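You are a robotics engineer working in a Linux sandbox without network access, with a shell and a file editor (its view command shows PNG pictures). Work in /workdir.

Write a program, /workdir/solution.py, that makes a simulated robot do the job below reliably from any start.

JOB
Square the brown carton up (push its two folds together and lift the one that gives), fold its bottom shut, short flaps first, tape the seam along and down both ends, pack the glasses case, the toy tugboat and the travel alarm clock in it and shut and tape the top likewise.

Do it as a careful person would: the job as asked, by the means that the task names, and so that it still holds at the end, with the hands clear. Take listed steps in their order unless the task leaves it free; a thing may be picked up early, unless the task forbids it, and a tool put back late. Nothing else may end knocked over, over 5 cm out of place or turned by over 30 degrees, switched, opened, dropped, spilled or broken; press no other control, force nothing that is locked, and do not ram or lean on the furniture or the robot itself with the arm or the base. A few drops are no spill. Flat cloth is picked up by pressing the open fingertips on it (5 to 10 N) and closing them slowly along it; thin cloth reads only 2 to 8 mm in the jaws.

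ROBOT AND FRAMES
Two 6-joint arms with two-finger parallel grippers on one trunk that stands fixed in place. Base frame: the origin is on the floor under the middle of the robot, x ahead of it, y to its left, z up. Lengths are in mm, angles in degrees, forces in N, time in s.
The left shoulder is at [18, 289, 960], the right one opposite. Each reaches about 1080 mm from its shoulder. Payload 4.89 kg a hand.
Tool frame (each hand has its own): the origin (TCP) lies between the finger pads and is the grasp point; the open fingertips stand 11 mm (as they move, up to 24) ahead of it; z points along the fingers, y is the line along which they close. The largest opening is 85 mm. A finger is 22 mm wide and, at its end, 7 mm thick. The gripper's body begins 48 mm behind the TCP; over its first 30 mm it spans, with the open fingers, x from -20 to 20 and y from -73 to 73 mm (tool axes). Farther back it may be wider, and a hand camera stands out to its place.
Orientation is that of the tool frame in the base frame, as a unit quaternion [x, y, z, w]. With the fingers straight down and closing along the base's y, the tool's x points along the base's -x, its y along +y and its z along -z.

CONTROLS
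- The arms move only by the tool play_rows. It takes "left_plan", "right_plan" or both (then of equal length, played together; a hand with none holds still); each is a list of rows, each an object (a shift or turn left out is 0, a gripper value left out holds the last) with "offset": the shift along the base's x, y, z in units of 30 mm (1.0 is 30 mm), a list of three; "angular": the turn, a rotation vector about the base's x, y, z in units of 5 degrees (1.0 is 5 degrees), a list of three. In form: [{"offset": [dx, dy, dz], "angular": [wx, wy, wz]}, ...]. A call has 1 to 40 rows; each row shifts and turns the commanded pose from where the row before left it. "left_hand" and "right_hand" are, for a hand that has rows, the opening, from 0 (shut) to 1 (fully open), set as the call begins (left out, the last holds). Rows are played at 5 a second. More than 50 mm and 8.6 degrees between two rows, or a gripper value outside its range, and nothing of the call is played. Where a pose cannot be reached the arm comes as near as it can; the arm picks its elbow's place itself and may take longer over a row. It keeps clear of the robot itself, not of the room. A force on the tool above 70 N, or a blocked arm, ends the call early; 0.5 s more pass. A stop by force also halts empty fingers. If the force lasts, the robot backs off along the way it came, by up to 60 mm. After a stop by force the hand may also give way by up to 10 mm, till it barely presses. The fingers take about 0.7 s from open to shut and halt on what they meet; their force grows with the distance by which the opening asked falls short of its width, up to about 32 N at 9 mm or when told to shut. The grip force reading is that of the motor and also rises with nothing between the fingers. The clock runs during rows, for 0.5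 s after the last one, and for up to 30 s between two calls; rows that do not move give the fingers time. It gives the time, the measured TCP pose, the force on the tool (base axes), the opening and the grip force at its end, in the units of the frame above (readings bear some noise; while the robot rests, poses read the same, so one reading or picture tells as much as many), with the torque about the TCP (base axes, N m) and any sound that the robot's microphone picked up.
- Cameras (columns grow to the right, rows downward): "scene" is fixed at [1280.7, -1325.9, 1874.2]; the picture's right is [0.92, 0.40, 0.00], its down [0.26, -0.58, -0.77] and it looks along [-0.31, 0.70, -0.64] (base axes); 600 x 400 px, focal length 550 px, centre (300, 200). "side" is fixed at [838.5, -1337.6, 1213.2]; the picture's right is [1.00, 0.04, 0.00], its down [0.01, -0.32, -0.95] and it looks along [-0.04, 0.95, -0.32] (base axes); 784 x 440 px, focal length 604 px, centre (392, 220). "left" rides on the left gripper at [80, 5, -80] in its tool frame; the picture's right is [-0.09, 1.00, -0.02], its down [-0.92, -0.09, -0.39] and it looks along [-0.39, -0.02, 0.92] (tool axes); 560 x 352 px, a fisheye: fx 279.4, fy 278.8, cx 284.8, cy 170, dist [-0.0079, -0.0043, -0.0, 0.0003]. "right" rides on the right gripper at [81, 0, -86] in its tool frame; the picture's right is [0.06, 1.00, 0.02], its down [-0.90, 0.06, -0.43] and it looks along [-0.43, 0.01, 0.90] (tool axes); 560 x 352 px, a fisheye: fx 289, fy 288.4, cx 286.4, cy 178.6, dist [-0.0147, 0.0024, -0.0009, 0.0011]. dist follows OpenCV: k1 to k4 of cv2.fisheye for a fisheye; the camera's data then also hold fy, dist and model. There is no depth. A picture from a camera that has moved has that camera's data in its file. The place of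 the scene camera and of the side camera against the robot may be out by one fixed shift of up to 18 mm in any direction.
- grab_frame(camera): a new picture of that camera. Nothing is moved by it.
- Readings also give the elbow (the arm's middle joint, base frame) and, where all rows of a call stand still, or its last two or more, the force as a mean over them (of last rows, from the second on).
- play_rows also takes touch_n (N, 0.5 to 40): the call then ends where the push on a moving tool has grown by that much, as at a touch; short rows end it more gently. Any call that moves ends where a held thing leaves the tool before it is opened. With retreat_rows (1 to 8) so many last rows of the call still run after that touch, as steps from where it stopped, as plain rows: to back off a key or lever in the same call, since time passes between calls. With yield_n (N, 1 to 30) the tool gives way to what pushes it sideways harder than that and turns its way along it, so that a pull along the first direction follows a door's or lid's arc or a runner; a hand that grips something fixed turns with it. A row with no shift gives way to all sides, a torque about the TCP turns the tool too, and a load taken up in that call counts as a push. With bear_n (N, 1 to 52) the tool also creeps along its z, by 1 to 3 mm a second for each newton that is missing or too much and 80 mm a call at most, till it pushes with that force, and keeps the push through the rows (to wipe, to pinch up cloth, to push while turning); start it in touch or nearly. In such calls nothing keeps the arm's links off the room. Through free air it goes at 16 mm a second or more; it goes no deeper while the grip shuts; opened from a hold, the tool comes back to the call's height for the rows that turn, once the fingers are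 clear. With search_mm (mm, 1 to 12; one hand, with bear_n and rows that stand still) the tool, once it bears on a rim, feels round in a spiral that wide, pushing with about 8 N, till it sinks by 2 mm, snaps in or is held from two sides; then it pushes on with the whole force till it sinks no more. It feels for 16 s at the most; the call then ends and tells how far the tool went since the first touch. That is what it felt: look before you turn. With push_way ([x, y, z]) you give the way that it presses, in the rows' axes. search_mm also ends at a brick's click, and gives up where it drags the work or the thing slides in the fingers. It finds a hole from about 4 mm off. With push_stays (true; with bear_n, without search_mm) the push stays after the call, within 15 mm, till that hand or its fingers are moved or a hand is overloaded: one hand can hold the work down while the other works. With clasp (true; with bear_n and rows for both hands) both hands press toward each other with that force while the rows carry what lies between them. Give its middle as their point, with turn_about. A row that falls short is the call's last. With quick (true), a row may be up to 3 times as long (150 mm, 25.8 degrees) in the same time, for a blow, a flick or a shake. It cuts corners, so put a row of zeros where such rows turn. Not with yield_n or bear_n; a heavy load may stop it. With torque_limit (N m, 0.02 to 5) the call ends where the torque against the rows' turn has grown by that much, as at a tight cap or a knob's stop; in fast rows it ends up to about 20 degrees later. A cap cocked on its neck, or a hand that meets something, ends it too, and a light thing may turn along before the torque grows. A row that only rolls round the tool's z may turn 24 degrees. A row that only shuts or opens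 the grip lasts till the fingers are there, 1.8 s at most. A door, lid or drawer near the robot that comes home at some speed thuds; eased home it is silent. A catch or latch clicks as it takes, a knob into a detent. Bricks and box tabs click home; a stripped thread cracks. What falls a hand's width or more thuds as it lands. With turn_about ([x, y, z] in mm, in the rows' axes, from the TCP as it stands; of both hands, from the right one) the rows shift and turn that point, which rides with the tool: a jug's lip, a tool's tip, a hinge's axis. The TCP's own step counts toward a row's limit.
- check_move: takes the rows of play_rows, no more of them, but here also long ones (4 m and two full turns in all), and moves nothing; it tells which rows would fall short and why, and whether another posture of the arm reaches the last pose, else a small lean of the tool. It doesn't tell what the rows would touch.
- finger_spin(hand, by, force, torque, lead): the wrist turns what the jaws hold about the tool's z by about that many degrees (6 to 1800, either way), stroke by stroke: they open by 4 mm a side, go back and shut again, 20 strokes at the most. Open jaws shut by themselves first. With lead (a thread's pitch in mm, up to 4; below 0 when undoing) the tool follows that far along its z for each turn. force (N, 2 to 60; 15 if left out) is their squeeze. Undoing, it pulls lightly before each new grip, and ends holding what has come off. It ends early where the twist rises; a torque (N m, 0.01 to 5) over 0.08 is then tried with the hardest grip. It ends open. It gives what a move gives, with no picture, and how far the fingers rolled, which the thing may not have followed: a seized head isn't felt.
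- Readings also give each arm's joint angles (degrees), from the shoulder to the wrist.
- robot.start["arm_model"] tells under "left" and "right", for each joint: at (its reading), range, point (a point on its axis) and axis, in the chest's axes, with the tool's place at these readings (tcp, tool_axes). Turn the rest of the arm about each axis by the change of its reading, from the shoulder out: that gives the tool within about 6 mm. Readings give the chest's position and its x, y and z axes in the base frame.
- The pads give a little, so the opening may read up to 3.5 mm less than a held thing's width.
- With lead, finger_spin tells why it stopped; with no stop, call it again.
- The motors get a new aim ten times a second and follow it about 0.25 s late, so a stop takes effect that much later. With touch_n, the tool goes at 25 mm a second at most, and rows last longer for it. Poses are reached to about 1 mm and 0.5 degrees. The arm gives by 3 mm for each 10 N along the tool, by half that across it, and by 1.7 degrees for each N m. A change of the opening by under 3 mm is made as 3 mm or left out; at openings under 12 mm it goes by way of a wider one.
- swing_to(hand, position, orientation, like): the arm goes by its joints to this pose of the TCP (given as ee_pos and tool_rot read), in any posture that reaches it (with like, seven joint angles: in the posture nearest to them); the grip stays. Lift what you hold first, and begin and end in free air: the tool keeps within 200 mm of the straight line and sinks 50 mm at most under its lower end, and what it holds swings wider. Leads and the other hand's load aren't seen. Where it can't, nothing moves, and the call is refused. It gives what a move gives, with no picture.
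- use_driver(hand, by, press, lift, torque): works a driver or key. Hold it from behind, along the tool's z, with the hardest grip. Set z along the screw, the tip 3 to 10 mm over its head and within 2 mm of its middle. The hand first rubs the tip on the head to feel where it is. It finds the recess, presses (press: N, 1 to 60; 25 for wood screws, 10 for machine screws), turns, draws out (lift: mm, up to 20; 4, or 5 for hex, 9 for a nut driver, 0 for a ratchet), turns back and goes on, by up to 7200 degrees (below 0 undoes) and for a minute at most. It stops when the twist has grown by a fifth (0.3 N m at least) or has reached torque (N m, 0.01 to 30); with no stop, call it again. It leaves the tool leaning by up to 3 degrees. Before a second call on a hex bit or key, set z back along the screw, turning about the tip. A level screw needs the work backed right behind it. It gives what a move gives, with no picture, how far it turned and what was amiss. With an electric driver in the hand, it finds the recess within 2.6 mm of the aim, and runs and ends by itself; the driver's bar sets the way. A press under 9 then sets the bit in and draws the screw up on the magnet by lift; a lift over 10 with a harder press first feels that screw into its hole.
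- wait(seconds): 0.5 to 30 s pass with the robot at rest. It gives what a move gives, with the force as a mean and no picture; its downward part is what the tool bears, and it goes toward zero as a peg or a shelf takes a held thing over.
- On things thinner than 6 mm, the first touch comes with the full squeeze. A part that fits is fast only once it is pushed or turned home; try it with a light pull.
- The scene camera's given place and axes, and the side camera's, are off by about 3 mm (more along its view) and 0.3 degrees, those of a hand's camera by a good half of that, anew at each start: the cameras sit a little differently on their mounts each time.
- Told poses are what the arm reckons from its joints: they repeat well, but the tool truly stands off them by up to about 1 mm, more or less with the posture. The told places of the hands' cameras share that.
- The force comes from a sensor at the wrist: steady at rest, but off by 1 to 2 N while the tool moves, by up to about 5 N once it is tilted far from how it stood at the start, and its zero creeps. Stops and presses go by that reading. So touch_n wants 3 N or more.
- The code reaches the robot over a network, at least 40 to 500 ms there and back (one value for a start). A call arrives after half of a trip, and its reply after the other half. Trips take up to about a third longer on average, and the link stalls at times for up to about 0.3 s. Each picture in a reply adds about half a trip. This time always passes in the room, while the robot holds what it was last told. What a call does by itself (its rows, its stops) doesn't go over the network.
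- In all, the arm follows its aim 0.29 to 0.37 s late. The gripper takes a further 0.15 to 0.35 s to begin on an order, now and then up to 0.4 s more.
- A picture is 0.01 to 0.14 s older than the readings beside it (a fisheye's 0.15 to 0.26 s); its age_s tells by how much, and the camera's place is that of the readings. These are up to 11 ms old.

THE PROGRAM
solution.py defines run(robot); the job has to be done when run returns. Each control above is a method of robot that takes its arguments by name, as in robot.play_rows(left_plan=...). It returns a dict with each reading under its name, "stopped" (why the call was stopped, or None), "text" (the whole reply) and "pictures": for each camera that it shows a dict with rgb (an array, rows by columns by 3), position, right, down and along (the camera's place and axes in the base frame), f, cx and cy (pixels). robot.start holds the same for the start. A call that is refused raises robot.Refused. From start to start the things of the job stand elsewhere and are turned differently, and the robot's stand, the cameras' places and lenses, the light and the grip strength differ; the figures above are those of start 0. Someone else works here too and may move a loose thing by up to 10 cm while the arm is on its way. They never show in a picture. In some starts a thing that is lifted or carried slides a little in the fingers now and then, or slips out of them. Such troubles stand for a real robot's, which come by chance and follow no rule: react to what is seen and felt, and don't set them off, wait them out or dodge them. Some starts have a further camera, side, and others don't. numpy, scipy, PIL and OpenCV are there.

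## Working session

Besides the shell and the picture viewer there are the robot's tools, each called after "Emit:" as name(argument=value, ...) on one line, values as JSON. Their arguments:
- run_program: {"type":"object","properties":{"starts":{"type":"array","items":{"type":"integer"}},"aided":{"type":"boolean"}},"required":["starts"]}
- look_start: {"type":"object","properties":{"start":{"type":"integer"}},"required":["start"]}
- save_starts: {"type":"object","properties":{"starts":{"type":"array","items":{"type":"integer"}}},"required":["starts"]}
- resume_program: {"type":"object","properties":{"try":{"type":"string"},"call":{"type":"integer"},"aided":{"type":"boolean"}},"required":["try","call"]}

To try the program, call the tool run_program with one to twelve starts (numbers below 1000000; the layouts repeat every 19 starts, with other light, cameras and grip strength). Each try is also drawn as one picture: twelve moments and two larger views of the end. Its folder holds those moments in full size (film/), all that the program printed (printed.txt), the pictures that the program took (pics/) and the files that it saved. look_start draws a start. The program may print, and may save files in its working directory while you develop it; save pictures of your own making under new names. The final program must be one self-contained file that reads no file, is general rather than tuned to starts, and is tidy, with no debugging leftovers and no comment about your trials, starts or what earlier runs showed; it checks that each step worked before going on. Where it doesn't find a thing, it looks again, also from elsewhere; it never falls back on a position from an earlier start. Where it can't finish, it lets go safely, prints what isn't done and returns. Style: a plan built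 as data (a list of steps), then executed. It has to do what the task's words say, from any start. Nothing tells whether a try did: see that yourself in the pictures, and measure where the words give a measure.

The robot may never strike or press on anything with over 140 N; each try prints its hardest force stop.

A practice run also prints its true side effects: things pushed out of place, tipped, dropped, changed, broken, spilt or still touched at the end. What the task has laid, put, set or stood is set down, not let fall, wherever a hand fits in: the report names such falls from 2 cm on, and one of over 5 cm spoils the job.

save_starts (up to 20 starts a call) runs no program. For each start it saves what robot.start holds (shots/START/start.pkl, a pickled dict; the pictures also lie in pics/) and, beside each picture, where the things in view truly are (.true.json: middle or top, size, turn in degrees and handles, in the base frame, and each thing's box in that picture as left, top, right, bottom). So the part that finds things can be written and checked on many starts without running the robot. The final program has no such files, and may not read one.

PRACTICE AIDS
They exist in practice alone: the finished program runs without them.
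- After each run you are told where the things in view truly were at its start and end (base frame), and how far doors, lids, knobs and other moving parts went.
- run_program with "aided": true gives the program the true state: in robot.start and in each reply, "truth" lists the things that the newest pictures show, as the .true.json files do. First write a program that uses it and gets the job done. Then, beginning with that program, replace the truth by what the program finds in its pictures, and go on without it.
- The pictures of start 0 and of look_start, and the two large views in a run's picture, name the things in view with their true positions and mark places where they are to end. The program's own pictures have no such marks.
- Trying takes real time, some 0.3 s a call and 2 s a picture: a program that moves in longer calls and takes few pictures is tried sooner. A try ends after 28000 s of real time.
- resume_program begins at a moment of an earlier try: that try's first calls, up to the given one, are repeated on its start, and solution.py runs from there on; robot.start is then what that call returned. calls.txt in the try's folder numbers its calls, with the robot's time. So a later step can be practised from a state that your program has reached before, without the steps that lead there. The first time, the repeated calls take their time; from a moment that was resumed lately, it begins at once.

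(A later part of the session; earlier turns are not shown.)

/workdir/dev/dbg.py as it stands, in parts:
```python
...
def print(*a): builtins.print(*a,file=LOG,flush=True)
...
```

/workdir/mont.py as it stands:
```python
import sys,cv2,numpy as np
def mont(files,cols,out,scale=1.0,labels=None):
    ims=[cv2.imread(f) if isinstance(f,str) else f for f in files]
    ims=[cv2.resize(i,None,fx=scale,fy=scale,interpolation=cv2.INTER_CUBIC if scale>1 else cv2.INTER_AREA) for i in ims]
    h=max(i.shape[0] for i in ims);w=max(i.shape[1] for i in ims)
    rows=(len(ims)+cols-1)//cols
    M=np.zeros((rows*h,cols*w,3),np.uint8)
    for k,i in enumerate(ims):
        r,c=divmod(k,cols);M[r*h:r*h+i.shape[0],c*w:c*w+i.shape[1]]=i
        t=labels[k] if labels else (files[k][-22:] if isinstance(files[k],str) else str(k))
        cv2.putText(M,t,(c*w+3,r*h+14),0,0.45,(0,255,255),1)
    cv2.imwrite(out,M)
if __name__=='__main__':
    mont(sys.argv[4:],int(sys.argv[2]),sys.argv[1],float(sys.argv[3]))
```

Emit:
run_program(starts=[248,249,250,251,252,253,254,255,256,257,258,259])

```text
start 248: the program ran to its end; ended at 743 s after 310 calls; force stops 0; side effects: none; picture: runs/070_start248/film.png
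truly, at the start (base frame, mm): brown carton middle [782.0, -193.0, 716.0], turned -75.0 degrees; glasses case middle [774.0, 12.0, 731.0], turned -25.0 degrees; brown carton inside top [741.0, -204.0, 793.0], turned -75.0 degrees; toy tugboat middle [642.0, -58.0, 737.0], turned -11.0 degrees; travel alarm clock middle [547.0, -172.0, 742.0], turned 148.0 degrees; brown carton right bottom flap middle [751.0, -393.0, 719.0], turned to -0.0 degrees (shut 90.0, open 0.0); brown carton back bottom flap middle [738.0, -360.0, 725.0], turned to 0.0 degrees (shut 90.0, open 0.0); brown carton right wall middle [830.0, -372.0, 719.0], turned to 2.0 degrees (shut 90.0, open 0.0); brown carton back wall middle [821.0, -338.0, 725.0], turned to 178.0 degrees (shut 90.0, open 0.0); brown carton front bottom flap middle [699.0, -216.0, 716.0], turned to 0.0 degrees (shut 90.0, open 0.0); brown carton left bottom flap middle [693.0, -181.0, 723.0], turned to 0.0 degrees (shut 90.0, open 0.0); brown carton right top flap middle [910.0, -351.0, 719.0], turned to -0.0 degrees (shut 90.0, open 0.0); brown carton back top flap middle [904.0, -316.0, 725.0], turned to 0.0 degrees (shut 90.0, open 0.0); brown carton left wall middle [773.0, -159.0, 723.0], turned to 2.0 degrees (shut 90.0, open 0.0)
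truly, at the end (base frame, mm): glasses case middle [781.0, 173.0, 731.0], turned -30.0 degrees; brown carton inside top [741.0, -204.0, 793.0], turned -75.0 degrees; toy tugboat middle [857.0, 314.0, 737.0], turned -15.0 degrees; travel alarm clock middle [838.0, -162.0, 752.0], turned 144.0 degrees
truly, parts that move: brown carton right bottom flap turns from 90 (shut) to 0 (open) degrees: -0 at the start, -0 to -0 on the way, -0 at the end; brown carton back bottom flap turns from 90 (shut) to 0 (open) degrees: 0 at the start, 0 to 0 on the way, 0 at the end; brown carton right wall turns from 90 (shut) to 0 (open) degrees: 2 at the start, 2 to 2 on the way, 2 at the end; brown carton back wall turns from 90 (shut) to 0 (open) degrees: 178 at the start, 178 to 178 on the way, 178 at the end; brown carton front bottom flap turns from 90 (shut) to 0 (open) degrees: 0 at the start, 0 to 0 on the way, 0 at the end; brown carton left bottom flap turns from 90 (shut) to 0 (open) degrees: 0 at the start, 0 to 0 on the way, 0 at the end; brown carton right top flap turns from 90 (shut) to 0 (open) degrees: -0 at the start, -0 to -0 on the way, -0 at the end; brown carton back top flap turns from 90 (shut) to 0 (open) degrees: 0 at the start, 0 to 0 on the way, 0 at the end
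Could not put aside what is in the way: stopped in row 14 (right hand): the held thing left the tool.
Could not put aside what is in the way: the alarm clock is not to be seen as it should be.
Could not put aside what is in the way: the alarm clock is not to be seen as it should be.
Could not put aside what is in the way: the alarm clock is not to be seen as it should be.
Could not put aside what is in the way: the alarm clock is not to be seen as it should be.
Could not put aside what is in the way: the alarm clock is not to be seen as it should be.
Could not put aside what is in the way: the alarm clock is not to be seen as it should be.
Could not put aside what is in the way: the alarm clock is not to be seen as it should be.
Not done: put aside what is in the way; slide the carton within reach of both hands; bring the tape gun within reach; square the carton up; turn its bottom up; fold the short bottom flaps; fold the first long bottom flap; fold the second long bottom flap; tape the bottom; lay the carton on its side; stand it on its bottom; pack the glasses case; pack the toy tugboat; pack the alarm clock; fold the short top flaps; fold the first long top flap; fold the second long top flap; tape the top.

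start 249: the program ran to its end; ended at 1450 s after 482 calls; force stops 0; side effects: none; picture: runs/070_start249/film.png
truly, at the start (base frame, mm): brown carton middle [727.0, -274.0, 718.0], turned -43.0 degrees; glasses case middle [604.0, 59.0, 732.0], turned -69.0 degrees; brown carton inside top [699.0, -305.0, 795.0], turned -43.0 degrees; toy tugboat middle [489.0, -136.0, 738.0], turned -24.0 degrees; travel alarm clock middle [775.0, -44.0, 743.0], turned -7.0 degrees; brown carton left bottom flap middle [645.0, -311.0, 725.0], turned to 0.0 degrees (shut 90.0, open 0.0); brown carton front bottom flap middle [669.0, -338.0, 718.0], turned to 0.0 degrees (shut 90.0, open 0.0); brown carton left wall middle [701.0, -251.0, 725.0], turned to 2.0 degrees (shut 90.0, open 0.0); brown carton back bottom flap middle [779.0, -440.0, 727.0], turned to 0.0 degrees (shut 90.0, open 0.0); brown carton left top flap middle [757.0, -190.0, 725.0], turned to 0.0 degrees (shut 90.0, open 0.0); brown carton right bottom flap middle [807.0, -461.0, 721.0], turned to -0.0 degrees (shut 90.0, open 0.0)
truly, at the end (base frame, mm): brown carton middle [604.0, -25.0, 766.0], turned -35.0 degrees; glasses case middle [517.0, -105.0, 740.0], turned 142.0 degrees; brown carton inside top [560.0, -88.0, 724.0], turned -35.0 degrees; toy tugboat middle [573.0, -52.0, 744.0], turned 146.0 degrees; travel alarm clock middle [629.0, -133.0, 751.0], turned -124.0 degrees
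truly, parts that move: brown carton left bottom flap turns from 90 (shut) to 0 (open) degrees: 0 at the start, -0.1 to 122.9 on the way, 89.7 at the end; brown carton front bottom flap turns from 90 (shut) to 0 (open) degrees: 0 at the start, 0 to 90.3 on the way, 90 at the end; brown carton left wall turns from 90 (shut) to 0 (open) degrees: 2 at the start, 2 to 135 on the way, 89.8 at the end; brown carton back bottom flap turns from 90 (shut) to 0 (open) degrees: 0 at the start, 0 to 90.3 on the way, 90 at the end; brown carton left top flap turns from 90 (shut) to 0 (open) degrees: 0 at the start, -0.1 to 123.6 on the way, 90 at the end; brown carton right bottom flap turns from 90 (shut) to 0 (open) degrees: -0 at the start, -0.1 to 123.4 on the way, 89.7 at the end; brown carton front top flap turns from 90 (shut) to 0 (open) degrees: 0 at the start, -0.2 to 90.3 on the way, 90.3 at the end; brown carton back wall turns from 90 (shut) to 0 (open) degrees: 178 at the start, 45 to 178 on the way, 90.2 at the end
The carton is packed, shut and taped.

start 250: the program ran to its end; ended at 1893 s after 620 calls; force stops 0; side effects: none; picture: runs/070_start250/film.png
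truly, at the start (base frame, mm): brown carton middle [846.0, -347.0, 715.0], turned -61.0 degrees; glasses case middle [855.0, -114.0, 729.0], turned 55.0 degrees; brown carton inside top [809.0, -367.0, 791.0], turned -61.0 degrees; toy tugboat middle [682.0, -221.0, 735.0], turned 66.0 degrees; travel alarm clock middle [609.0, -111.0, 740.0], turned -102.0 degrees; brown carton front bottom flap middle [770.0, -388.0, 715.0], turned to 0.0 degrees (shut 90.0, open 0.0); brown carton left bottom flap middle [757.0, -355.0, 721.0], turned to 0.0 degrees (shut 90.0, open 0.0); brown carton back bottom flap middle [842.0, -520.0, 724.0], turned to 0.0 degrees (shut 90.0, open 0.0); brown carton right bottom flap middle [862.0, -549.0, 717.0], turned to -0.0 degrees (shut 90.0, open 0.0); brown carton left wall middle [829.0, -316.0, 721.0], turned to 2.0 degrees (shut 90.0, open 0.0); brown carton back wall middle [918.0, -478.0, 724.0], turned to 178.0 degrees (shut 90.0, open 0.0); brown carton right wall middle [934.0, -509.0, 717.0], turned to 2.0 degrees (shut 90.0, open 0.0)
truly, at the end (base frame, mm): brown carton middle [629.0, -44.0, 763.0], turned -35.0 degrees; glasses case middle [542.0, -127.0, 736.0], turned -37.0 degrees; brown carton inside top [586.0, -107.0, 721.0], turned -35.0 degrees; toy tugboat middle [595.0, -73.0, 741.0], turned 146.0 degrees; travel alarm clock middle [653.0, -153.0, 747.0], turned -125.0 degrees
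truly, parts that move: brown carton front bottom flap turns from 90 (shut) to 0 (open) degrees: 0 at the start, 0 to 90.3 on the way, 90 at the end; brown carton left bottom flap turns from 90 (shut) to 0 (open) degrees: 0 at the start, -0.1 to 123 on the way, 89.7 at the end; brown carton back bottom flap turns from 90 (shut) to 0 (open) degrees: 0 at the start, 0 to 90.2 on the way, 90 at the end; brown carton right bottom flap turns from 90 (shut) to 0 (open) degrees: -0 at the start, -0.1 to 123.1 on the way, 89.7 at the end; brown carton left wall turns from 90 (shut) to 0 (open) degrees: 2 at the start, 2 to 135 on the way, 89.6 at the end; brown carton back wall turns from 90 (shut) to 0 (open) degrees: 178 at the start, 45 to 178 on the way, 90.4 at the end; brown carton right wall turns from 90 (shut) to 0 (open) degrees: 2 at the start, 2 to 135 on the way, 89.6 at the end; brown carton left top flap turns from 90 (shut) to 0 (open) degrees: 0 at the start, -0.1 to 122.7 on the way, 89.9 at the end
Could not tape the bottom: stopped in row 38 (right hand): the held thing left the tool.
Could not pack the toy tugboat: stopped in row 5 (right hand): the held thing left the tool.
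The carton is packed, shut and taped.

start 251: the program ran to its end; ended at 1413 s after 452 calls; force stops 0; side effects: none; picture: runs/070_start251/film.png
truly, at the start (base frame, mm): brown carton middle [577.0, -6.0, 718.0], turned -94.0 degrees; glasses case middle [895.0, 138.0, 732.0], turned -50.0 degrees; brown carton inside top [535.0, -3.0, 794.0], turned -94.0 degrees; toy tugboat middle [861.0, 45.0, 738.0], turned 64.0 degrees; travel alarm clock middle [800.0, 132.0, 743.0], turned -133.0 degrees; brown carton back wall middle [566.0, -155.0, 727.0], turned to 178.0 degrees (shut 90.0, open 0.0); brown carton back bottom flap middle [480.0, -149.0, 727.0], turned to 0.0 degrees (shut 90.0, open 0.0); brown carton right wall middle [563.0, -190.0, 720.0], turned to 2.0 degrees (shut 90.0, open 0.0); brown carton right bottom flap middle [481.0, -184.0, 720.0], turned to -0.0 degrees (shut 90.0, open 0.0); brown carton back top flap middle [652.0, -161.0, 727.0], turned to 0.0 degrees (shut 90.0, open 0.0); brown carton right top flap middle [646.0, -196.0, 720.0], turned to -0.0 degrees (shut 90.0, open 0.0); brown carton front bottom flap middle [490.0, 0.0, 718.0], turned to 0.0 degrees (shut 90.0, open 0.0); brown carton left wall middle [579.0, 29.0, 724.0], turned to 2.0 degrees (shut 90.0, open 0.0); brown carton left bottom flap middle [497.0, 35.0, 724.0], turned to 0.0 degrees (shut 90.0, open 0.0); brown carton front top flap middle [663.0, -12.0, 718.0], turned to 0.0 degrees (shut 90.0, open 0.0); brown carton left top flap middle [661.0, 23.0, 724.0], turned to 0.0 degrees (shut 90.0, open 0.0)
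truly, at the end (base frame, mm): brown carton middle [560.0, -65.0, 766.0], turned -55.0 degrees; glasses case middle [447.0, -106.0, 739.0], turned 122.0 degrees; brown carton inside top [497.0, -109.0, 724.0], turned -55.0 degrees; toy tugboat middle [519.0, -80.0, 744.0], turned 127.0 degrees; travel alarm clock middle [551.0, -177.0, 750.0], turned -144.0 degrees
truly, parts that move: brown carton back wall turns from 90 (shut) to 0 (open) degrees: 178 at the start, 45.1 to 178 on the way, 90.2 at the end; brown carton back bottom flap turns from 90 (shut) to 0 (open) degrees: 0 at the start, 0 to 90.3 on the way, 90 at the end; brown carton right wall turns from 90 (shut) to 0 (open) degrees: 2 at the start, 2 to 134.9 on the way, 89.8 at the end; brown carton right bottom flap turns from 90 (shut) to 0 (open) degrees: -0 at the start, -0 to 122.7 on the way, 89.7 at the end; brown carton back top flap turns from 90 (shut) to 0 (open) degrees: 0 at the start, -0.2 to 90.3 on the way, 90.2 at the end; brown carton right top flap turns from 90 (shut) to 0 (open) degrees: -0 at the start, -0 to 123.1 on the way, 90 at the end; brown carton front bottom flap turns from 90 (shut) to 0 (open) degrees: 0 at the start, 0 to 90.3 on the way, 90 at the end; brown carton left wall turns from 90 (shut) to 0 (open) degrees: 2 at the start, 2 to 134.9 on the way, 89.8 at the end
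The carton is packed, shut and taped.

start 252: the program ran to its end; ended at 1441 s after 505 calls; force stops 0; side effects: none; picture: runs/070_start252/film.png
truly, at the start (base frame, mm): brown carton middle [765.0, -326.0, 722.0], turned -45.0 degrees; glasses case middle [689.0, 46.0, 736.0], turned 155.0 degrees; brown carton inside top [735.0, -356.0, 799.0], turned -45.0 degrees; toy tugboat middle [511.0, -53.0, 742.0], turned 53.0 degrees; travel alarm clock middle [576.0, -163.0, 747.0], turned 131.0 degrees; brown carton left bottom flap middle [682.0, -360.0, 728.0], turned to 0.0 degrees (shut 90.0, open 0.0); brown carton front bottom flap middle [704.0, -387.0, 722.0], turned to 0.0 degrees (shut 90.0, open 0.0); brown carton back bottom flap middle [811.0, -493.0, 731.0], turned to 0.0 degrees (shut 90.0, open 0.0); brown carton left wall middle [740.0, -301.0, 728.0], turned to 2.0 degrees (shut 90.0, open 0.0); brown carton right bottom flap middle [839.0, -515.0, 724.0], turned to -0.0 degrees (shut 90.0, open 0.0); brown carton left top flap middle [798.0, -243.0, 728.0], turned to 0.0 degrees (shut 90.0, open 0.0)
truly, at the end (base frame, mm): brown carton middle [606.0, -36.0, 770.0], turned -35.0 degrees; glasses case middle [521.0, -115.0, 743.0], turned 143.0 degrees; toy tugboat middle [571.0, -58.0, 748.0], turned 147.0 degrees; travel alarm clock middle [630.0, -143.0, 754.0], turned 55.0 degrees
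truly, parts that move: brown carton left bottom flap turns from 90 (shut) to 0 (open) degrees: 0 at the start, -0.1 to 123.1 on the way, 89.7 at the end; brown carton front bottom flap turns from 90 (shut) to 0 (open) degrees: 0 at the start, 0 to 90.3 on the way, 90 at the end; brown carton back bottom flap turns from 90 (shut) to 0 (open) degrees: 0 at the start, 0 to 90.3 on the way, 90 at the end; brown carton left wall turns from 90 (shut) to 0 (open) degrees: 2 at the start, 2 to 135 on the way, 89.9 at the end; brown carton right bottom flap turns from 90 (shut) to 0 (open) degrees: -0 at the start, -0.1 to 122.6 on the way, 89.7 at the end; brown carton left top flap turns from 90 (shut) to 0 (open) degrees: 0 at the start, -0.1 to 123.5 on the way, 89.9 at the end; brown carton front top flap turns from 90 (shut) to 0 (open) degrees: 0 at the start, 0 to 90.3 on the way, 90.2 at the end; brown carton back wall turns from 90 (shut) to 0 (open) degrees: 178 at the start, 45 to 178 on the way, 90.1 at the end
Could not bring the tape gun within reach: the tape gun has moved.
The carton is packed, shut and taped.

start 253: the program ran to its end; ended at 1427 s after 495 calls; force stops 0; side effects: none; picture: runs/070_start253/film.png
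truly, at the start (base frame, mm): brown carton middle [768.0, -248.0, 712.0], turned -34.0 degrees; glasses case middle [659.0, 38.0, 726.0], turned 44.0 degrees; brown carton inside top [745.0, -283.0, 789.0], turned -34.0 degrees; toy tugboat middle [703.0, -63.0, 732.0], turned 179.0 degrees; travel alarm clock middle [539.0, -96.0, 737.0], turned -84.0 degrees; brown carton left bottom flap middle [693.0, -297.0, 718.0], turned to 0.0 degrees (shut 90.0, open 0.0); brown carton front bottom flap middle [720.0, -319.0, 712.0], turned to 0.0 degrees (shut 90.0, open 0.0); brown carton back bottom flap middle [845.0, -403.0, 721.0], turned to 0.0 degrees (shut 90.0, open 0.0); brown carton right bottom flap middle [876.0, -419.0, 714.0], turned to -0.0 degrees (shut 90.0, open 0.0); brown carton left wall middle [739.0, -228.0, 718.0], turned to 2.0 degrees (shut 90.0, open 0.0)
truly, at the end (base frame, mm): brown carton middle [643.0, 31.0, 760.0], turned -46.0 degrees; glasses case middle [538.0, -32.0, 733.0], turned 132.0 degrees; brown carton inside top [588.0, -23.0, 718.0], turned -46.0 degrees; toy tugboat middle [603.0, 11.0, 738.0], turned 136.0 degrees; travel alarm clock middle [649.0, -84.0, 744.0], turned -135.0 degrees
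truly, parts that move: brown carton left bottom flap turns from 90 (shut) to 0 (open) degrees: 0 at the start, -0.1 to 123.5 on the way, 89.7 at the end; brown carton front bottom flap turns from 90 (shut) to 0 (open) degrees: 0 at the start, 0 to 90.3 on the way, 90 at the end; brown carton back bottom flap turns from 90 (shut) to 0 (open) degrees: 0 at the start, 0 to 90.3 on the way, 90 at the end; brown carton right bottom flap turns from 90 (shut) to 0 (open) degrees: -0 at the start, -0 to 121.4 on the way, 89.7 at the end; brown carton left wall turns from 90 (shut) to 0 (open) degrees: 2 at the start, 2 to 135 on the way, 89.9 at the end; brown carton left top flap turns from 90 (shut) to 0 (open) degrees: 0 at the start, -0.1 to 124.9 on the way, 89.9 at the end; brown carton front top flap turns from 90 (shut) to 0 (open) degrees: 0 at the start, -0.1 to 90.3 on the way, 90.2 at the end; brown carton back top flap turns from 90 (shut) to 0 (open) degrees: 0 at the start, 0 to 90.3 on the way, 90.2 at the end
The carton is packed, shut and taped.

start 254: the program ran to its end; ended at 1003 s after 333 calls; force stops 0; side effects: none; picture: runs/070_start254/film.png
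truly, at the start (base frame, mm): brown carton middle [849.0, -256.0, 719.0], turned -50.0 degrees; glasses case middle [608.0, 9.0, 733.0], turned -156.0 degrees; brown carton inside top [817.0, -283.0, 795.0], turned -50.0 degrees; toy tugboat middle [803.0, -33.0, 739.0], turned -137.0 degrees; travel alarm clock middle [674.0, -100.0, 744.0], turned 56.0 degrees; brown carton left bottom flap middle [763.0, -282.0, 725.0], turned to 0.0 degrees (shut 90.0, open 0.0); brown carton front bottom flap middle [783.0, -311.0, 719.0], turned to 0.0 degrees (shut 90.0, open 0.0); brown carton back bottom flap middle [878.0, -426.0, 728.0], turned to 0.0 degrees (shut 90.0, open 0.0); brown carton left wall middle [826.0, -229.0, 725.0], turned to 2.0 degrees (shut 90.0, open 0.0); brown carton right bottom flap middle [904.0, -451.0, 721.0], turned to -0.0 degrees (shut 90.0, open 0.0); brown carton back wall middle [945.0, -371.0, 728.0], turned to 178.0 degrees (shut 90.0, open 0.0); brown carton right wall middle [967.0, -398.0, 721.0], turned to 2.0 degrees (shut 90.0, open 0.0); brown carton left top flap middle [890.0, -176.0, 725.0], turned to 0.0 degrees (shut 90.0, open 0.0); brown carton front top flap middle [915.0, -201.0, 719.0], turned to 0.0 degrees (shut 90.0, open 0.0); brown carton back top flap middle [1011.0, -316.0, 728.0], turned to 0.0 degrees (shut 90.0, open 0.0); brown carton right top flap middle [1031.0, -345.0, 721.0], turned to -0.0 degrees (shut 90.0, open 0.0)
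truly, at the end (base frame, mm): brown carton middle [849.0, -256.0, 719.0], turned -50.0 degrees; glasses case middle [785.0, 178.0, 733.0], turned -165.0 degrees; brown carton inside top [817.0, -283.0, 795.0], turned -50.0 degrees; toy tugboat middle [816.0, 75.0, 739.0], turned -165.0 degrees; travel alarm clock middle [791.0, 328.0, 744.0], turned 60.0 degrees
truly, parts that move: brown carton left bottom flap turns from 90 (shut) to 0 (open) degrees: 0 at the start, 0 to 0 on the way, 0 at the end; brown carton front bottom flap turns from 90 (shut) to 0 (open) degrees: 0 at the start, 0 to 0 on the way, 0 at the end; brown carton back bottom flap turns from 90 (shut) to 0 (open) degrees: 0 at the start, 0 to 0 on the way, 0 at the end; brown carton left wall turns from 90 (shut) to 0 (open) degrees: 2 at the start, 2 to 2 on the way, 2 at the end; brown carton right bottom flap turns from 90 (shut) to 0 (open) degrees: -0 at the start, -0 to -0 on the way, -0 at the end; brown carton back wall turns from 90 (shut) to 0 (open) degrees: 178 at the start, 178 to 178 on the way, 178 at the end; brown carton right wall turns from 90 (shut) to 0 (open) degrees: 2 at the start, 2 to 2 on the way, 2 at the end; brown carton left top flap turns from 90 (shut) to 0 (open) degrees: 0 at the start, 0 to 0 on the way, 0 at the end
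Could not slide the carton within reach of both hands: the carton is not to be seen as it should be.
Could not slide the carton within reach of both hands: the carton is not to be seen as it should be.
Could not slide the carton within reach of both hands: the carton is not to be seen as it should be.
Could not slide the carton within reach of both hands: the carton is not to be seen as it should be.
Could not slide the carton within reach of both hands: the carton is not to be seen as it should be.
Could not slide the carton within reach of both hands: the carton is not to be seen as it should be.
Could not slide the carton within reach of both hands: the carton is not to be seen as it should be.
Could not slide the carton within reach of both hands: the carton is not to be seen as it should be.
Not done: slide the carton within reach of both hands; bring the tape gun within reach; square the carton up; turn its bottom up; fold the short bottom flaps; fold the first long bottom flap; fold the second long bottom flap; tape the bottom; lay the carton on its side; stand it on its bottom; pack the glasses case; pack the toy tugboat; pack the alarm clock; fold the short top flaps; fold the first long top flap; fold the second long top flap; tape the top.

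start 255: the program ran to its end; ended at 1509 s after 545 calls; force stops 0; side effects: none; picture: runs/070_start255/film.png
truly, at the start (base frame, mm): brown carton middle [840.0, -325.0, 718.0], turned -56.0 degrees; glasses case middle [692.0, -242.0, 733.0], turned -129.0 degrees; brown carton inside top [805.0, -349.0, 795.0], turned -56.0 degrees; toy tugboat middle [720.0, -53.0, 739.0], turned 131.0 degrees; travel alarm clock middle [843.0, -151.0, 744.0], turned 12.0 degrees; brown carton left bottom flap middle [752.0, -342.0, 725.0], turned to 0.0 degrees (shut 90.0, open 0.0); brown carton front bottom flap middle [769.0, -374.0, 718.0], turned to 0.0 degrees (shut 90.0, open 0.0); brown carton back bottom flap middle [853.0, -498.0, 727.0], turned to 0.0 degrees (shut 90.0, open 0.0); brown carton right bottom flap middle [876.0, -524.0, 721.0], turned to -0.0 degrees (shut 90.0, open 0.0); brown carton left wall middle [821.0, -296.0, 725.0], turned to 2.0 degrees (shut 90.0, open 0.0); brown carton back wall middle [925.0, -449.0, 727.0], turned to 178.0 degrees (shut 90.0, open 0.0)
truly, at the end (base frame, mm): brown carton middle [680.0, -40.0, 767.0], turned -50.0 degrees; glasses case middle [576.0, -96.0, 740.0], turned -52.0 degrees; brown carton inside top [621.0, -89.0, 724.0], turned -50.0 degrees; toy tugboat middle [642.0, -56.0, 744.0], turned 131.0 degrees; travel alarm clock middle [676.0, -154.0, 751.0], turned -141.0 degrees
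truly, parts that move: brown carton left bottom flap turns from 90 (shut) to 0 (open) degrees: 0 at the start, -0.1 to 123.1 on the way, 89.7 at the end; brown carton front bottom flap turns from 90 (shut) to 0 (open) degrees: 0 at the start, 0 to 90.3 on the way, 90 at the end; brown carton back bottom flap turns from 90 (shut) to 0 (open) degrees: 0 at the start, 0 to 90.3 on the way, 90 at the end; brown carton right bottom flap turns from 90 (shut) to 0 (open) degrees: -0 at the start, -0 to 123.3 on the way, 89.7 at the end; brown carton left wall turns from 90 (shut) to 0 (open) degrees: 2 at the start, 2 to 135 on the way, 89.9 at the end; brown carton back wall turns from 90 (shut) to 0 (open) degrees: 178 at the start, 45 to 178 on the way, 90.1 at the end; brown carton left top flap turns from 90 (shut) to 0 (open) degrees: 0 at the start, -0.1 to 123.2 on the way, 89.9 at the end; brown carton front top flap turns from 90 (shut) to 0 (open) degrees: 0 at the start, 0 to 90 on the way, 90 at the end
Could not pack the alarm clock: the alarm clock has moved.
Could not pack the alarm clock: the alarm clock has moved.
The carton is packed, shut and taped.

start 256: the program ran to its end; ended at 1531 s after 528 calls; force stops 0; side effects: none; picture: runs/070_start256/film.png
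truly, at the start (base frame, mm): brown carton middle [725.0, -188.0, 713.0], turned -17.0 degrees; glasses case middle [758.0, 83.0, 727.0], turned -45.0 degrees; brown carton inside top [712.0, -228.0, 790.0], turned -17.0 degrees; toy tugboat middle [643.0, 39.0, 733.0], turned 132.0 degrees; travel alarm clock middle [588.0, -27.0, 738.0], turned 1.0 degrees; brown carton left bottom flap middle [667.0, -256.0, 720.0], turned to 0.0 degrees (shut 90.0, open 0.0); brown carton front bottom flap middle [699.0, -271.0, 713.0], turned to 0.0 degrees (shut 90.0, open 0.0); brown carton back bottom flap middle [842.0, -316.0, 722.0], turned to 0.0 degrees (shut 90.0, open 0.0); brown carton left wall middle [691.0, -178.0, 720.0], turned to 2.0 degrees (shut 90.0, open 0.0); brown carton right bottom flap middle [877.0, -322.0, 716.0], turned to -0.0 degrees (shut 90.0, open 0.0); brown carton back wall middle [868.0, -233.0, 722.0], turned to 178.0 degrees (shut 90.0, open 0.0); brown carton right wall middle [902.0, -244.0, 716.0], turned to 2.0 degrees (shut 90.0, open 0.0); brown carton left top flap middle [716.0, -99.0, 720.0], turned to 0.0 degrees (shut 90.0, open 0.0); brown carton front top flap middle [751.0, -106.0, 713.0], turned to 0.0 degrees (shut 90.0, open 0.0); brown carton back top flap middle [894.0, -151.0, 722.0], turned to 0.0 degrees (shut 90.0, open 0.0)
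truly, at the end (base frame, mm): brown carton middle [641.0, 27.0, 761.0], turned -45.0 degrees; glasses case middle [542.0, -38.0, 735.0], turned 133.0 degrees; brown carton inside top [587.0, -28.0, 719.0], turned -45.0 degrees; toy tugboat middle [605.0, 7.0, 739.0], turned 138.0 degrees; travel alarm clock middle [646.0, -88.0, 746.0], turned 46.0 degrees
truly, parts that move: brown carton left bottom flap turns from 90 (shut) to 0 (open) degrees: 0 at the start, 0 to 122.9 on the way, 89.7 at the end; brown carton front bottom flap turns from 90 (shut) to 0 (open) degrees: 0 at the start, -0.1 to 90.3 on the way, 90 at the end; brown carton back bottom flap turns from 90 (shut) to 0 (open) degrees: 0 at the start, 0 to 90.3 on the way, 90 at the end; brown carton left wall turns from 90 (shut) to 0 (open) degrees: 2 at the start, 2 to 135 on the way, 89.8 at the end; brown carton right bottom flap turns from 90 (shut) to 0 (open) degrees: -0 at the start, -0 to 121.7 on the way, 89.7 at the end; brown carton back wall turns from 90 (shut) to 0 (open) degrees: 178 at the start, 45 to 178 on the way, 90.2 at the end; brown carton right wall turns from 90 (shut) to 0 (open) degrees: 2 at the start, 2 to 135 on the way, 89.8 at the end; brown carton left top flap turns from 90 (shut) to 0 (open) degrees: 0 at the start, 0 to 123.5 on the way, 90 at the end
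Could not tape the bottom: stopped in row 37 (right hand): the held thing left the tool.
The carton is packed, shut and taped.

start 257: the program ran to its end; ended at 1555 s after 499 calls; force stops 0; side effects: none; picture: runs/070_start257/film.png
truly, at the start (base frame, mm): brown carton middle [806.0, -244.0, 719.0], turned -24.0 degrees; glasses case middle [734.0, 91.0, 734.0], turned 164.0 degrees; brown carton inside top [789.0, -283.0, 796.0], turned -24.0 degrees; toy tugboat middle [560.0, -31.0, 740.0], turned -27.0 degrees; travel alarm clock middle [640.0, -160.0, 745.0], turned 4.0 degrees; brown carton left bottom flap middle [740.0, -305.0, 726.0], turned to 0.0 degrees (shut 90.0, open 0.0); brown carton front bottom flap middle [771.0, -323.0, 719.0], turned to 0.0 degrees (shut 90.0, open 0.0); brown carton left wall middle [774.0, -230.0, 726.0], turned to 2.0 degrees (shut 90.0, open 0.0)
truly, at the end (base frame, mm): brown carton middle [677.0, 32.0, 768.0], turned -45.0 degrees; glasses case middle [579.0, -31.0, 741.0], turned 133.0 degrees; toy tugboat middle [638.0, 17.0, 746.0], turned 137.0 degrees; travel alarm clock middle [683.0, -77.0, 752.0], turned 45.0 degrees
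truly, parts that move: brown carton left bottom flap turns from 90 (shut) to 0 (open) degrees: 0 at the start, -0.1 to 122.5 on the way, 89.7 at the end; brown carton front bottom flap turns from 90 (shut) to 0 (open) degrees: 0 at the start, 0 to 90.3 on the way, 90 at the end; brown carton left wall turns from 90 (shut) to 0 (open) degrees: 2 at the start, 2 to 135 on the way, 89.8 at the end; brown carton left top flap turns from 90 (shut) to 0 (open) degrees: 0 at the start, -0.1 to 124.7 on the way, 89.9 at the end; brown carton front top flap turns from 90 (shut) to 0 (open) degrees: 0 at the start, 0 to 90.3 on the way, 90.3 at the end; brown carton back top flap turns from 90 (shut) to 0 (open) degrees: 0 at the start, -0.5 to 90.3 on the way, 90.2 at the end; brown carton right top flap turns from 90 (shut) to 0 (open) degrees: -0 at the start, -0 to 122.8 on the way, 89.9 at the end; brown carton back wall turns from 90 (shut) to 0 (open) degrees: 178 at the start, 45 to 178 on the way, 90.2 at the end
The carton is packed, shut and taped.

start 258: the program ran to its end; ended at 2607 s after 807 calls; force stops 0; side effects: none; picture: runs/070_start258/film.png
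truly, at the start (base frame, mm): brown carton middle [698.0, 188.0, 721.0], turned -12.0 degrees; glasses case middle [437.0, -26.0, 735.0], turned -9.0 degrees; brown carton inside top [689.0, 147.0, 798.0], turned -12.0 degrees; toy tugboat middle [475.0, 148.0, 741.0], turned 106.0 degrees; travel alarm clock middle [593.0, -22.0, 746.0], turned 133.0 degrees; brown carton left bottom flap middle [647.0, 114.0, 728.0], turned to 0.0 degrees (shut 90.0, open 0.0); brown carton front bottom flap middle [680.0, 103.0, 721.0], turned to 0.0 degrees (shut 90.0, open 0.0); leaflet middle [785.0, 484.0, 852.0], turned -3.0 degrees; brown carton left top flap middle [681.0, 276.0, 728.0], turned to 0.0 degrees (shut 90.0, open 0.0); brown carton back bottom flap middle [827.0, 72.0, 730.0], turned to 0.0 degrees (shut 90.0, open 0.0); brown carton front top flap middle [716.0, 272.0, 721.0], turned to 0.0 degrees (shut 90.0, open 0.0); brown carton left wall middle [664.0, 195.0, 728.0], turned to 2.0 degrees (shut 90.0, open 0.0); brown carton right bottom flap middle [862.0, 69.0, 724.0], turned to -0.0 degrees (shut 90.0, open 0.0); brown carton back wall middle [845.0, 157.0, 730.0], turned to 178.0 degrees (shut 90.0, open 0.0)
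truly, at the end (base frame, mm): brown carton middle [489.0, 20.0, 769.0], turned 153.0 degrees; glasses case middle [484.0, 69.0, 742.0], turned 152.0 degrees; brown carton inside top [524.0, 88.0, 727.0], turned 153.0 degrees; toy tugboat middle [528.0, 129.0, 747.0], turned 152.0 degrees; travel alarm clock middle [594.0, 56.0, 742.0], turned 59.0 degrees; brown carton back top flap middle [542.0, 123.0, 817.0], turned to 90.3 degrees (shut 90.0, open 0.0)
truly, parts that move: brown carton left bottom flap turns from 90 (shut) to 0 (open) degrees: 0 at the start, -0.1 to 121.2 on the way, 89.7 at the end; brown carton front bottom flap turns from 90 (shut) to 0 (open) degrees: 0 at the start, 0 to 90.3 on the way, 90 at the end; brown carton left top flap turns from 90 (shut) to 0 (open) degrees: 0 at the start, -0.1 to 123.1 on the way, 90 at the end; brown carton back bottom flap turns from 90 (shut) to 0 (open) degrees: 0 at the start, 0 to 90.3 on the way, 90 at the end; brown carton front top flap turns from 90 (shut) to 0 (open) degrees: 0 at the start, 0 to 90.3 on the way, 90.2 at the end; brown carton left wall turns from 90 (shut) to 0 (open) degrees: 2 at the start, 2 to 134.8 on the way, 89.9 at the end; brown carton right bottom flap turns from 90 (shut) to 0 (open) degrees: -0 at the start, -0.1 to 123 on the way, 89.7 at the end; brown carton back wall turns from 90 (shut) to 0 (open) degrees: 178 at the start, 45.2 to 178 on the way, 90.1 at the end
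Could not bring the tape gun within reach: the tape gun cannot be taken.
Could not bring the tape gun within reach: stopped in row 16 (left hand): the held thing left the tool.
Could not pack the glasses case: stopped in row 5 (left hand): the held thing left the tool.
The carton is packed, shut and taped.

start 259: the program ran to its end; ended at 1480 s after 499 calls; force stops 0; side effects: none; picture: runs/070_start259/film.png
truly, at the start (base frame, mm): brown carton middle [790.0, -383.0, 720.0], turned -73.0 degrees; glasses case middle [725.0, -138.0, 734.0], turned 63.0 degrees; brown carton inside top [750.0, -396.0, 796.0], turned -73.0 degrees; toy tugboat middle [748.0, 46.0, 740.0], turned -45.0 degrees; travel alarm clock middle [617.0, -247.0, 745.0], turned 178.0 degrees; brown carton back bottom flap middle [753.0, -552.0, 729.0], turned to 0.0 degrees (shut 90.0, open 0.0); brown carton front bottom flap middle [708.0, -409.0, 720.0], turned to 0.0 degrees (shut 90.0, open 0.0); brown carton right bottom flap middle [767.0, -585.0, 722.0], turned to -0.0 degrees (shut 90.0, open 0.0); brown carton left bottom flap middle [701.0, -375.0, 726.0], turned to 0.0 degrees (shut 90.0, open 0.0); brown carton back wall middle [835.0, -526.0, 729.0], turned to 178.0 degrees (shut 90.0, open 0.0); brown carton right wall middle [846.0, -560.0, 722.0], turned to 2.0 degrees (shut 90.0, open 0.0); brown carton left wall middle [780.0, -350.0, 726.0], turned to 2.0 degrees (shut 90.0, open 0.0)
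truly, at the end (base frame, mm): brown carton middle [606.0, -51.0, 768.0], turned -35.0 degrees; glasses case middle [518.0, -129.0, 741.0], turned 143.0 degrees; brown carton inside top [562.0, -113.0, 726.0], turned -35.0 degrees; toy tugboat middle [573.0, -77.0, 746.0], turned 147.0 degrees; travel alarm clock middle [632.0, -162.0, 752.0], turned 55.0 degrees
truly, parts that move: brown carton back bottom flap turns from 90 (shut) to 0 (open) degrees: 0 at the start, 0 to 90.3 on the way, 90 at the end; brown carton front bottom flap turns from 90 (shut) to 0 (open) degrees: 0 at the start, 0 to 90.3 on the way, 90 at the end; brown carton right bottom flap turns from 90 (shut) to 0 (open) degrees: -0 at the start, -0.1 to 122.4 on the way, 89.7 at the end; brown carton left bottom flap turns from 90 (shut) to 0 (open) degrees: 0 at the start, 0 to 123.2 on the way, 89.7 at the end; brown carton back wall turns from 90 (shut) to 0 (open) degrees: 178 at the start, 45 to 178 on the way, 90.2 at the end; brown carton right wall turns from 90 (shut) to 0 (open) degrees: 2 at the start, 2 to 135 on the way, 89.8 at the end; brown carton left wall turns from 90 (shut) to 0 (open) degrees: 2 at the start, 2 to 135 on the way, 89.8 at the end; brown carton left top flap turns from 90 (shut) to 0 (open) degrees: 0 at the start, 0 to 123.4 on the way, 89.9 at the end
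Could not pack the toy tugboat: stopped in row 6 (left hand): the held thing left the tool.
Could not pack the toy tugboat: stopped in row 6 (left hand): the held thing left the tool.
The carton is packed, shut and taped.
```

```bash
cd /workdir; cmp solution.py bak/070/solution.py; ls runs/070_start254/pics/*t.png | xargs -n1 basename | sed -n 14,36p | tr '\n' ' '; echo; ls runs/070_start248/pics/*t.png | xargs -n1 basename | sed -n 14,36p | tr '\n' ' '; python3 mont.py /tmp/a.png 3 0.8 $(ls runs/070_start254/pics/*t.png | tail -6) $(ls runs/070_start248/pics/*t.png | tail -6)
```

```text
066_left.png 068_left.png 072_left.png 074_left.png 087_left.png 090_right.png 092_right.png 097_left.png 098_right.png 100_left.png 101_right.png 104_right.png 106_right.png 110_left.png 111_right.png 113_left.png 114_right.png 117_right.png 119_right.png 123_left.png 124_right.png 126_left.png 127_right.png 
068_left.png 070_right.png 074_right.png 076_right.png 087_right.png 089_right.png 091_right.png 095_left.png 096_right.png 098_left.png 099_right.png 102_right.png 104_right.png 107_left.png 108_right.png 111_left.png 112_right.png 115_right.png 117_right.png 120_left.png 121_right.png 123_left.png 124_right.png 
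```

View /tmp/a.png

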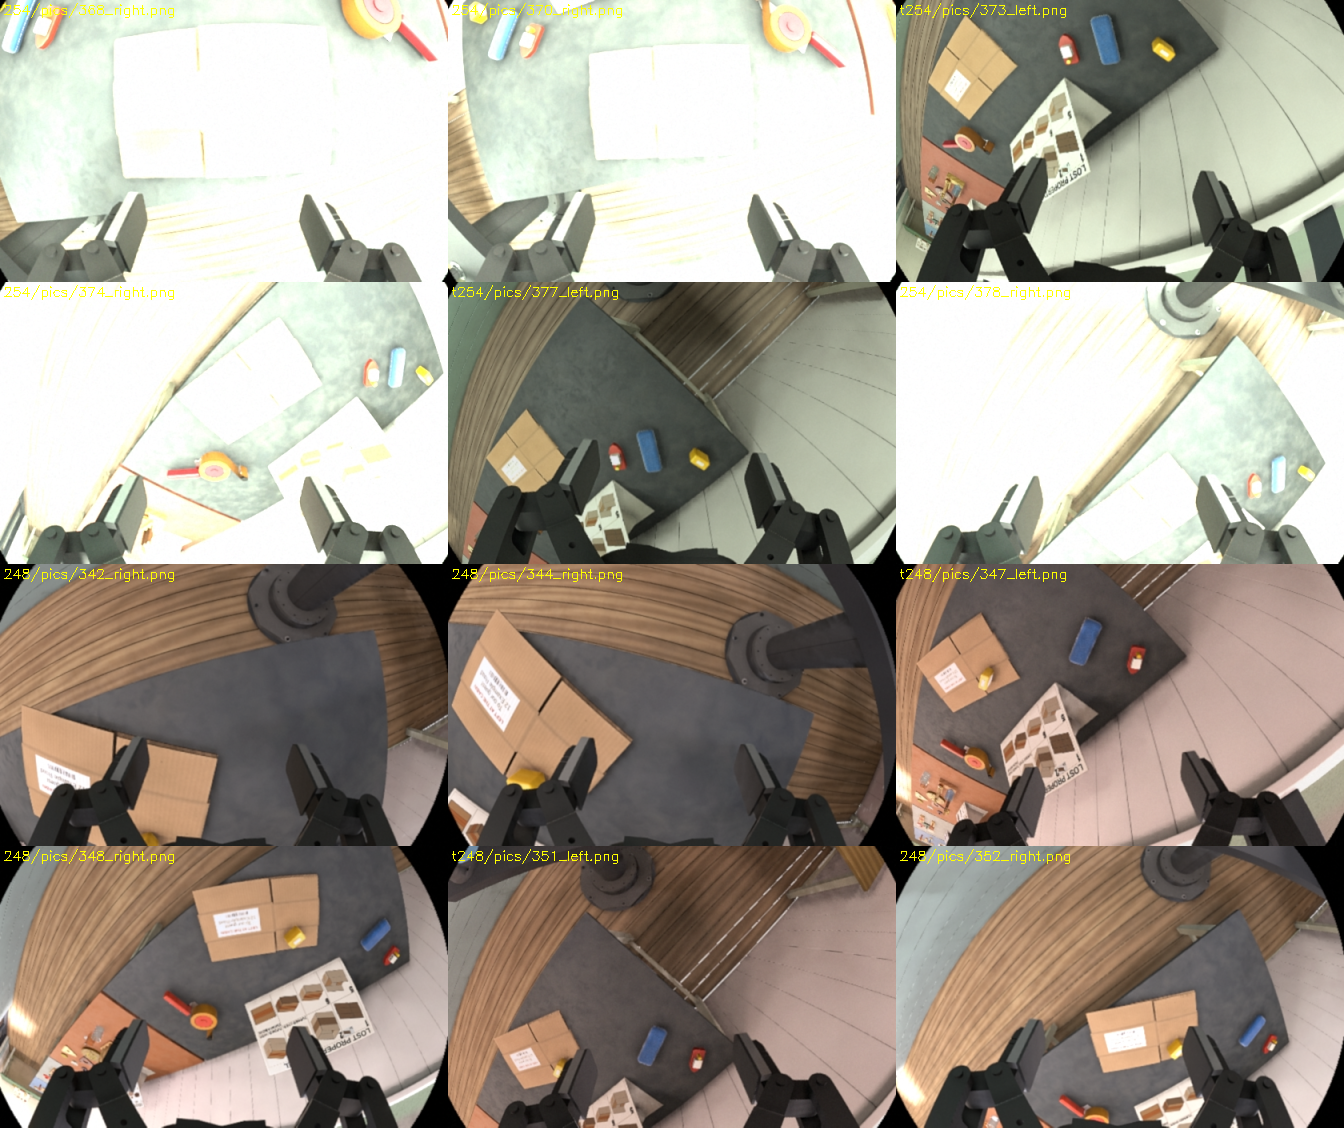

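```bash
cd /workdir && python3 mont.py /tmp/a.png 3 0.7 runs/070_start254/pics/000_{right,left,scene}.png; cat > tmp/ex.py <<'EOF'
import glob,numpy as np
from PIL import Image
seen={}
for d in sorted(glob.glob('/workdir/runs/0[4-7]*_start*')):
    n=int(d.split('start')[1]); fs=[p for p in sorted(glob.glob(d+'/pics/*t.png')) if '/000_' not in p][:4]
    if len(fs)<4 or int(fs[0].split('/')[-1][:3])>20: continue
    seen[n]=[max((np.array(Image.open(p))[...,:3].min(-1)>245).mean() for p in fs if h in p) for h in ('left','right')]
print(len(seen)); print(sorted(((round(max(v),2),n,'lr'[int(np.argmax(v))]) for n,v in seen.items()),reverse=True)[:12].__repr__().replace('np.float64',''))
EOF
python3 tmp/ex.py; ls shots | wc -l
```

```text
78
[((0.64), 254, 'r'), ((0.08), 208, 'l'), ((0.06), 3, 'r'), ((0.04), 255, 'r'), ((0.03), 238, 'r'), ((0.03), 237, 'r'), ((0.03), 201, 'l'), ((0.03), 9, 'r'), ((0.02), 221, 'l'), ((0.02), 202, 'l'), ((0.02), 13, 'l'), ((0.01), 257, 'l')]
35
```

View /tmp/a.png

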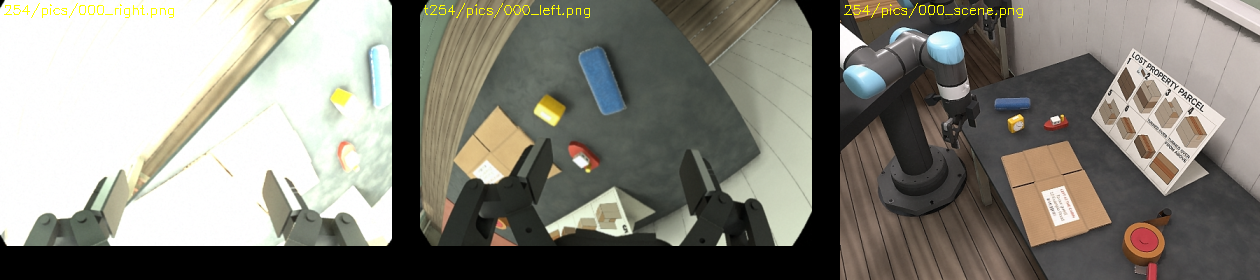

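Emit:
save_starts(starts=[1000,1001,1002,1003,1004,1005,1006,1007,1008,1009,1010,1011,1012,1013,1014,1015,1016,1017,1018,1019])

```text
shots/1000: start.pkl, pics/000_scene.true.json, pics/000_right.true.json, pics/000_left.true.json, pics/000_side.true.json
shots/1001: start.pkl, pics/000_scene.true.json, pics/000_right.true.json, pics/000_left.true.json, pics/000_side.true.json
shots/1002: start.pkl, pics/000_scene.true.json, pics/000_right.true.json, pics/000_left.true.json, pics/000_side.true.json
shots/1003: start.pkl, pics/000_scene.true.json, pics/000_right.true.json, pics/000_left.true.json, pics/000_side.true.json
shots/1004: start.pkl, pics/000_scene.true.json, pics/000_right.true.json, pics/000_left.true.json, pics/000_side.true.json
shots/1005: start.pkl, pics/000_scene.true.json, pics/000_right.true.json, pics/000_left.true.json, pics/000_side.true.json
shots/1006: start.pkl, pics/000_scene.true.json, pics/000_right.true.json, pics/000_left.true.json, pics/000_side.true.json
shots/1007: start.pkl, pics/000_scene.true.json, pics/000_right.true.json, pics/000_left.true.json, pics/000_side.true.json
shots/1008: start.pkl, pics/000_scene.true.json, pics/000_right.true.json, pics/000_left.true.json, pics/000_side.true.json
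shots/1009: start.pkl, pics/000_scene.true.json, pics/000_right.true.json, pics/000_left.true.json, pics/000_side.true.json
shots/1010: start.pkl, pics/000_scene.true.json, pics/000_right.true.json, pics/000_left.true.json, pics/000_side.true.json
shots/1011: start.pkl, pics/000_scene.true.json, pics/000_right.true.json, pics/000_left.true.json, pics/000_side.true.json
shots/1012: start.pkl, pics/000_scene.true.json, pics/000_right.true.json, pics/000_left.true.json, pics/000_side.true.json
shots/1013: start.pkl, pics/000_scene.true.json, pics/000_right.true.json, pics/000_left.true.json, pics/000_side.true.json
shots/1014: start.pkl, pics/000_scene.true.json, pics/000_right.true.json, pics/000_left.true.json, pics/000_side.true.json
shots/1015: start.pkl, pics/000_scene.true.json, pics/000_right.true.json, pics/000_left.true.json, pics/000_side.true.json
shots/1016: start.pkl, pics/000_scene.true.json, pics/000_right.true.json, pics/000_left.true.json, pics/000_side.true.json
shots/1017: start.pkl, pics/000_scene.true.json, pics/000_right.true.json, pics/000_left.true.json, pics/000_side.true.json
shots/1018: start.pkl, pics/000_scene.true.json, pics/000_right.true.json, pics/000_left.true.json, pics/000_side.true.json
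shots/1019: start.pkl, pics/000_scene.true.json, pics/000_right.true.json, pics/000_left.true.json, pics/000_side.true.json
```

```bash
cd /workdir && cat > tmp/ex2.py <<'EOF'
import glob,numpy as np,json
from PIL import Image
S={}
for d in sorted(glob.glob('/workdir/runs/*_start*'))+glob.glob('/workdir/shots/*'):
    try:
        n=int(d.split('start')[-1].split('/')[-1]); S[n]=[(np.median(a[60:280,120:440].mean(-1)),(a.min(-1)>245).mean()) for a in (np.array(Image.open(d+'/pics/000_%s.png'%h))[...,:3] for h in ('left','right'))]
    except Exception as e: pass
A=np.array(list(S.values())); print(len(S),'starts; median brightness percentiles',np.percentile(A[...,0],[0,2,10,50,90,98,100],axis=0).round().T.tolist())
print([(n,[int(v[0][0]),int(v[1][0])],round(float(max(v[0][1],v[1][1])),2)) for n,v in sorted(S.items(),key=lambda kv:-max(kv[1][0][1],kv[1][1][1]))[:6]])
print([(n,int(v[1][0])) for n,v in S.items() if n%19==7])
EOF
python3 tmp/ex2.py; cat runs/070_start254/pics/000_right.json | tr -d ' \n' | cut -c1-500
```

```text
132 starts; median brightness percentiles [[56.0, 63.0, 70.0, 86.0, 108.0, 123.0, 146.0], [67.0, 74.0, 88.0, 109.0, 134.0, 154.0, 254.0]]
[(254, [81, 254], 0.69), (201, [109, 120], 0.06), (96, [93, 136], 0.03), (113, [108, 129], 0.03), (30, [85, 132], 0.02), (1003, [115, 113], 0.02)]
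[(7, 134), (216, 135), (235, 84), (254, 254), (26, 121), (45, 94), (500011, 85), (1014, 101)]
{"position":[590.2,-399.4,1046.0],"right":[-0.013,0.9998,0.0133],"down":[0.9236,0.0069,0.3832],"along":[0.3831,0.0173,-0.9235],"f":290.5,"cx":280.9,"cy":173.3,"fy":289.9,"dist":[-0.0206,0.0105,0.0019,0.0003],"model":"fisheye","age_s":0.235}
```

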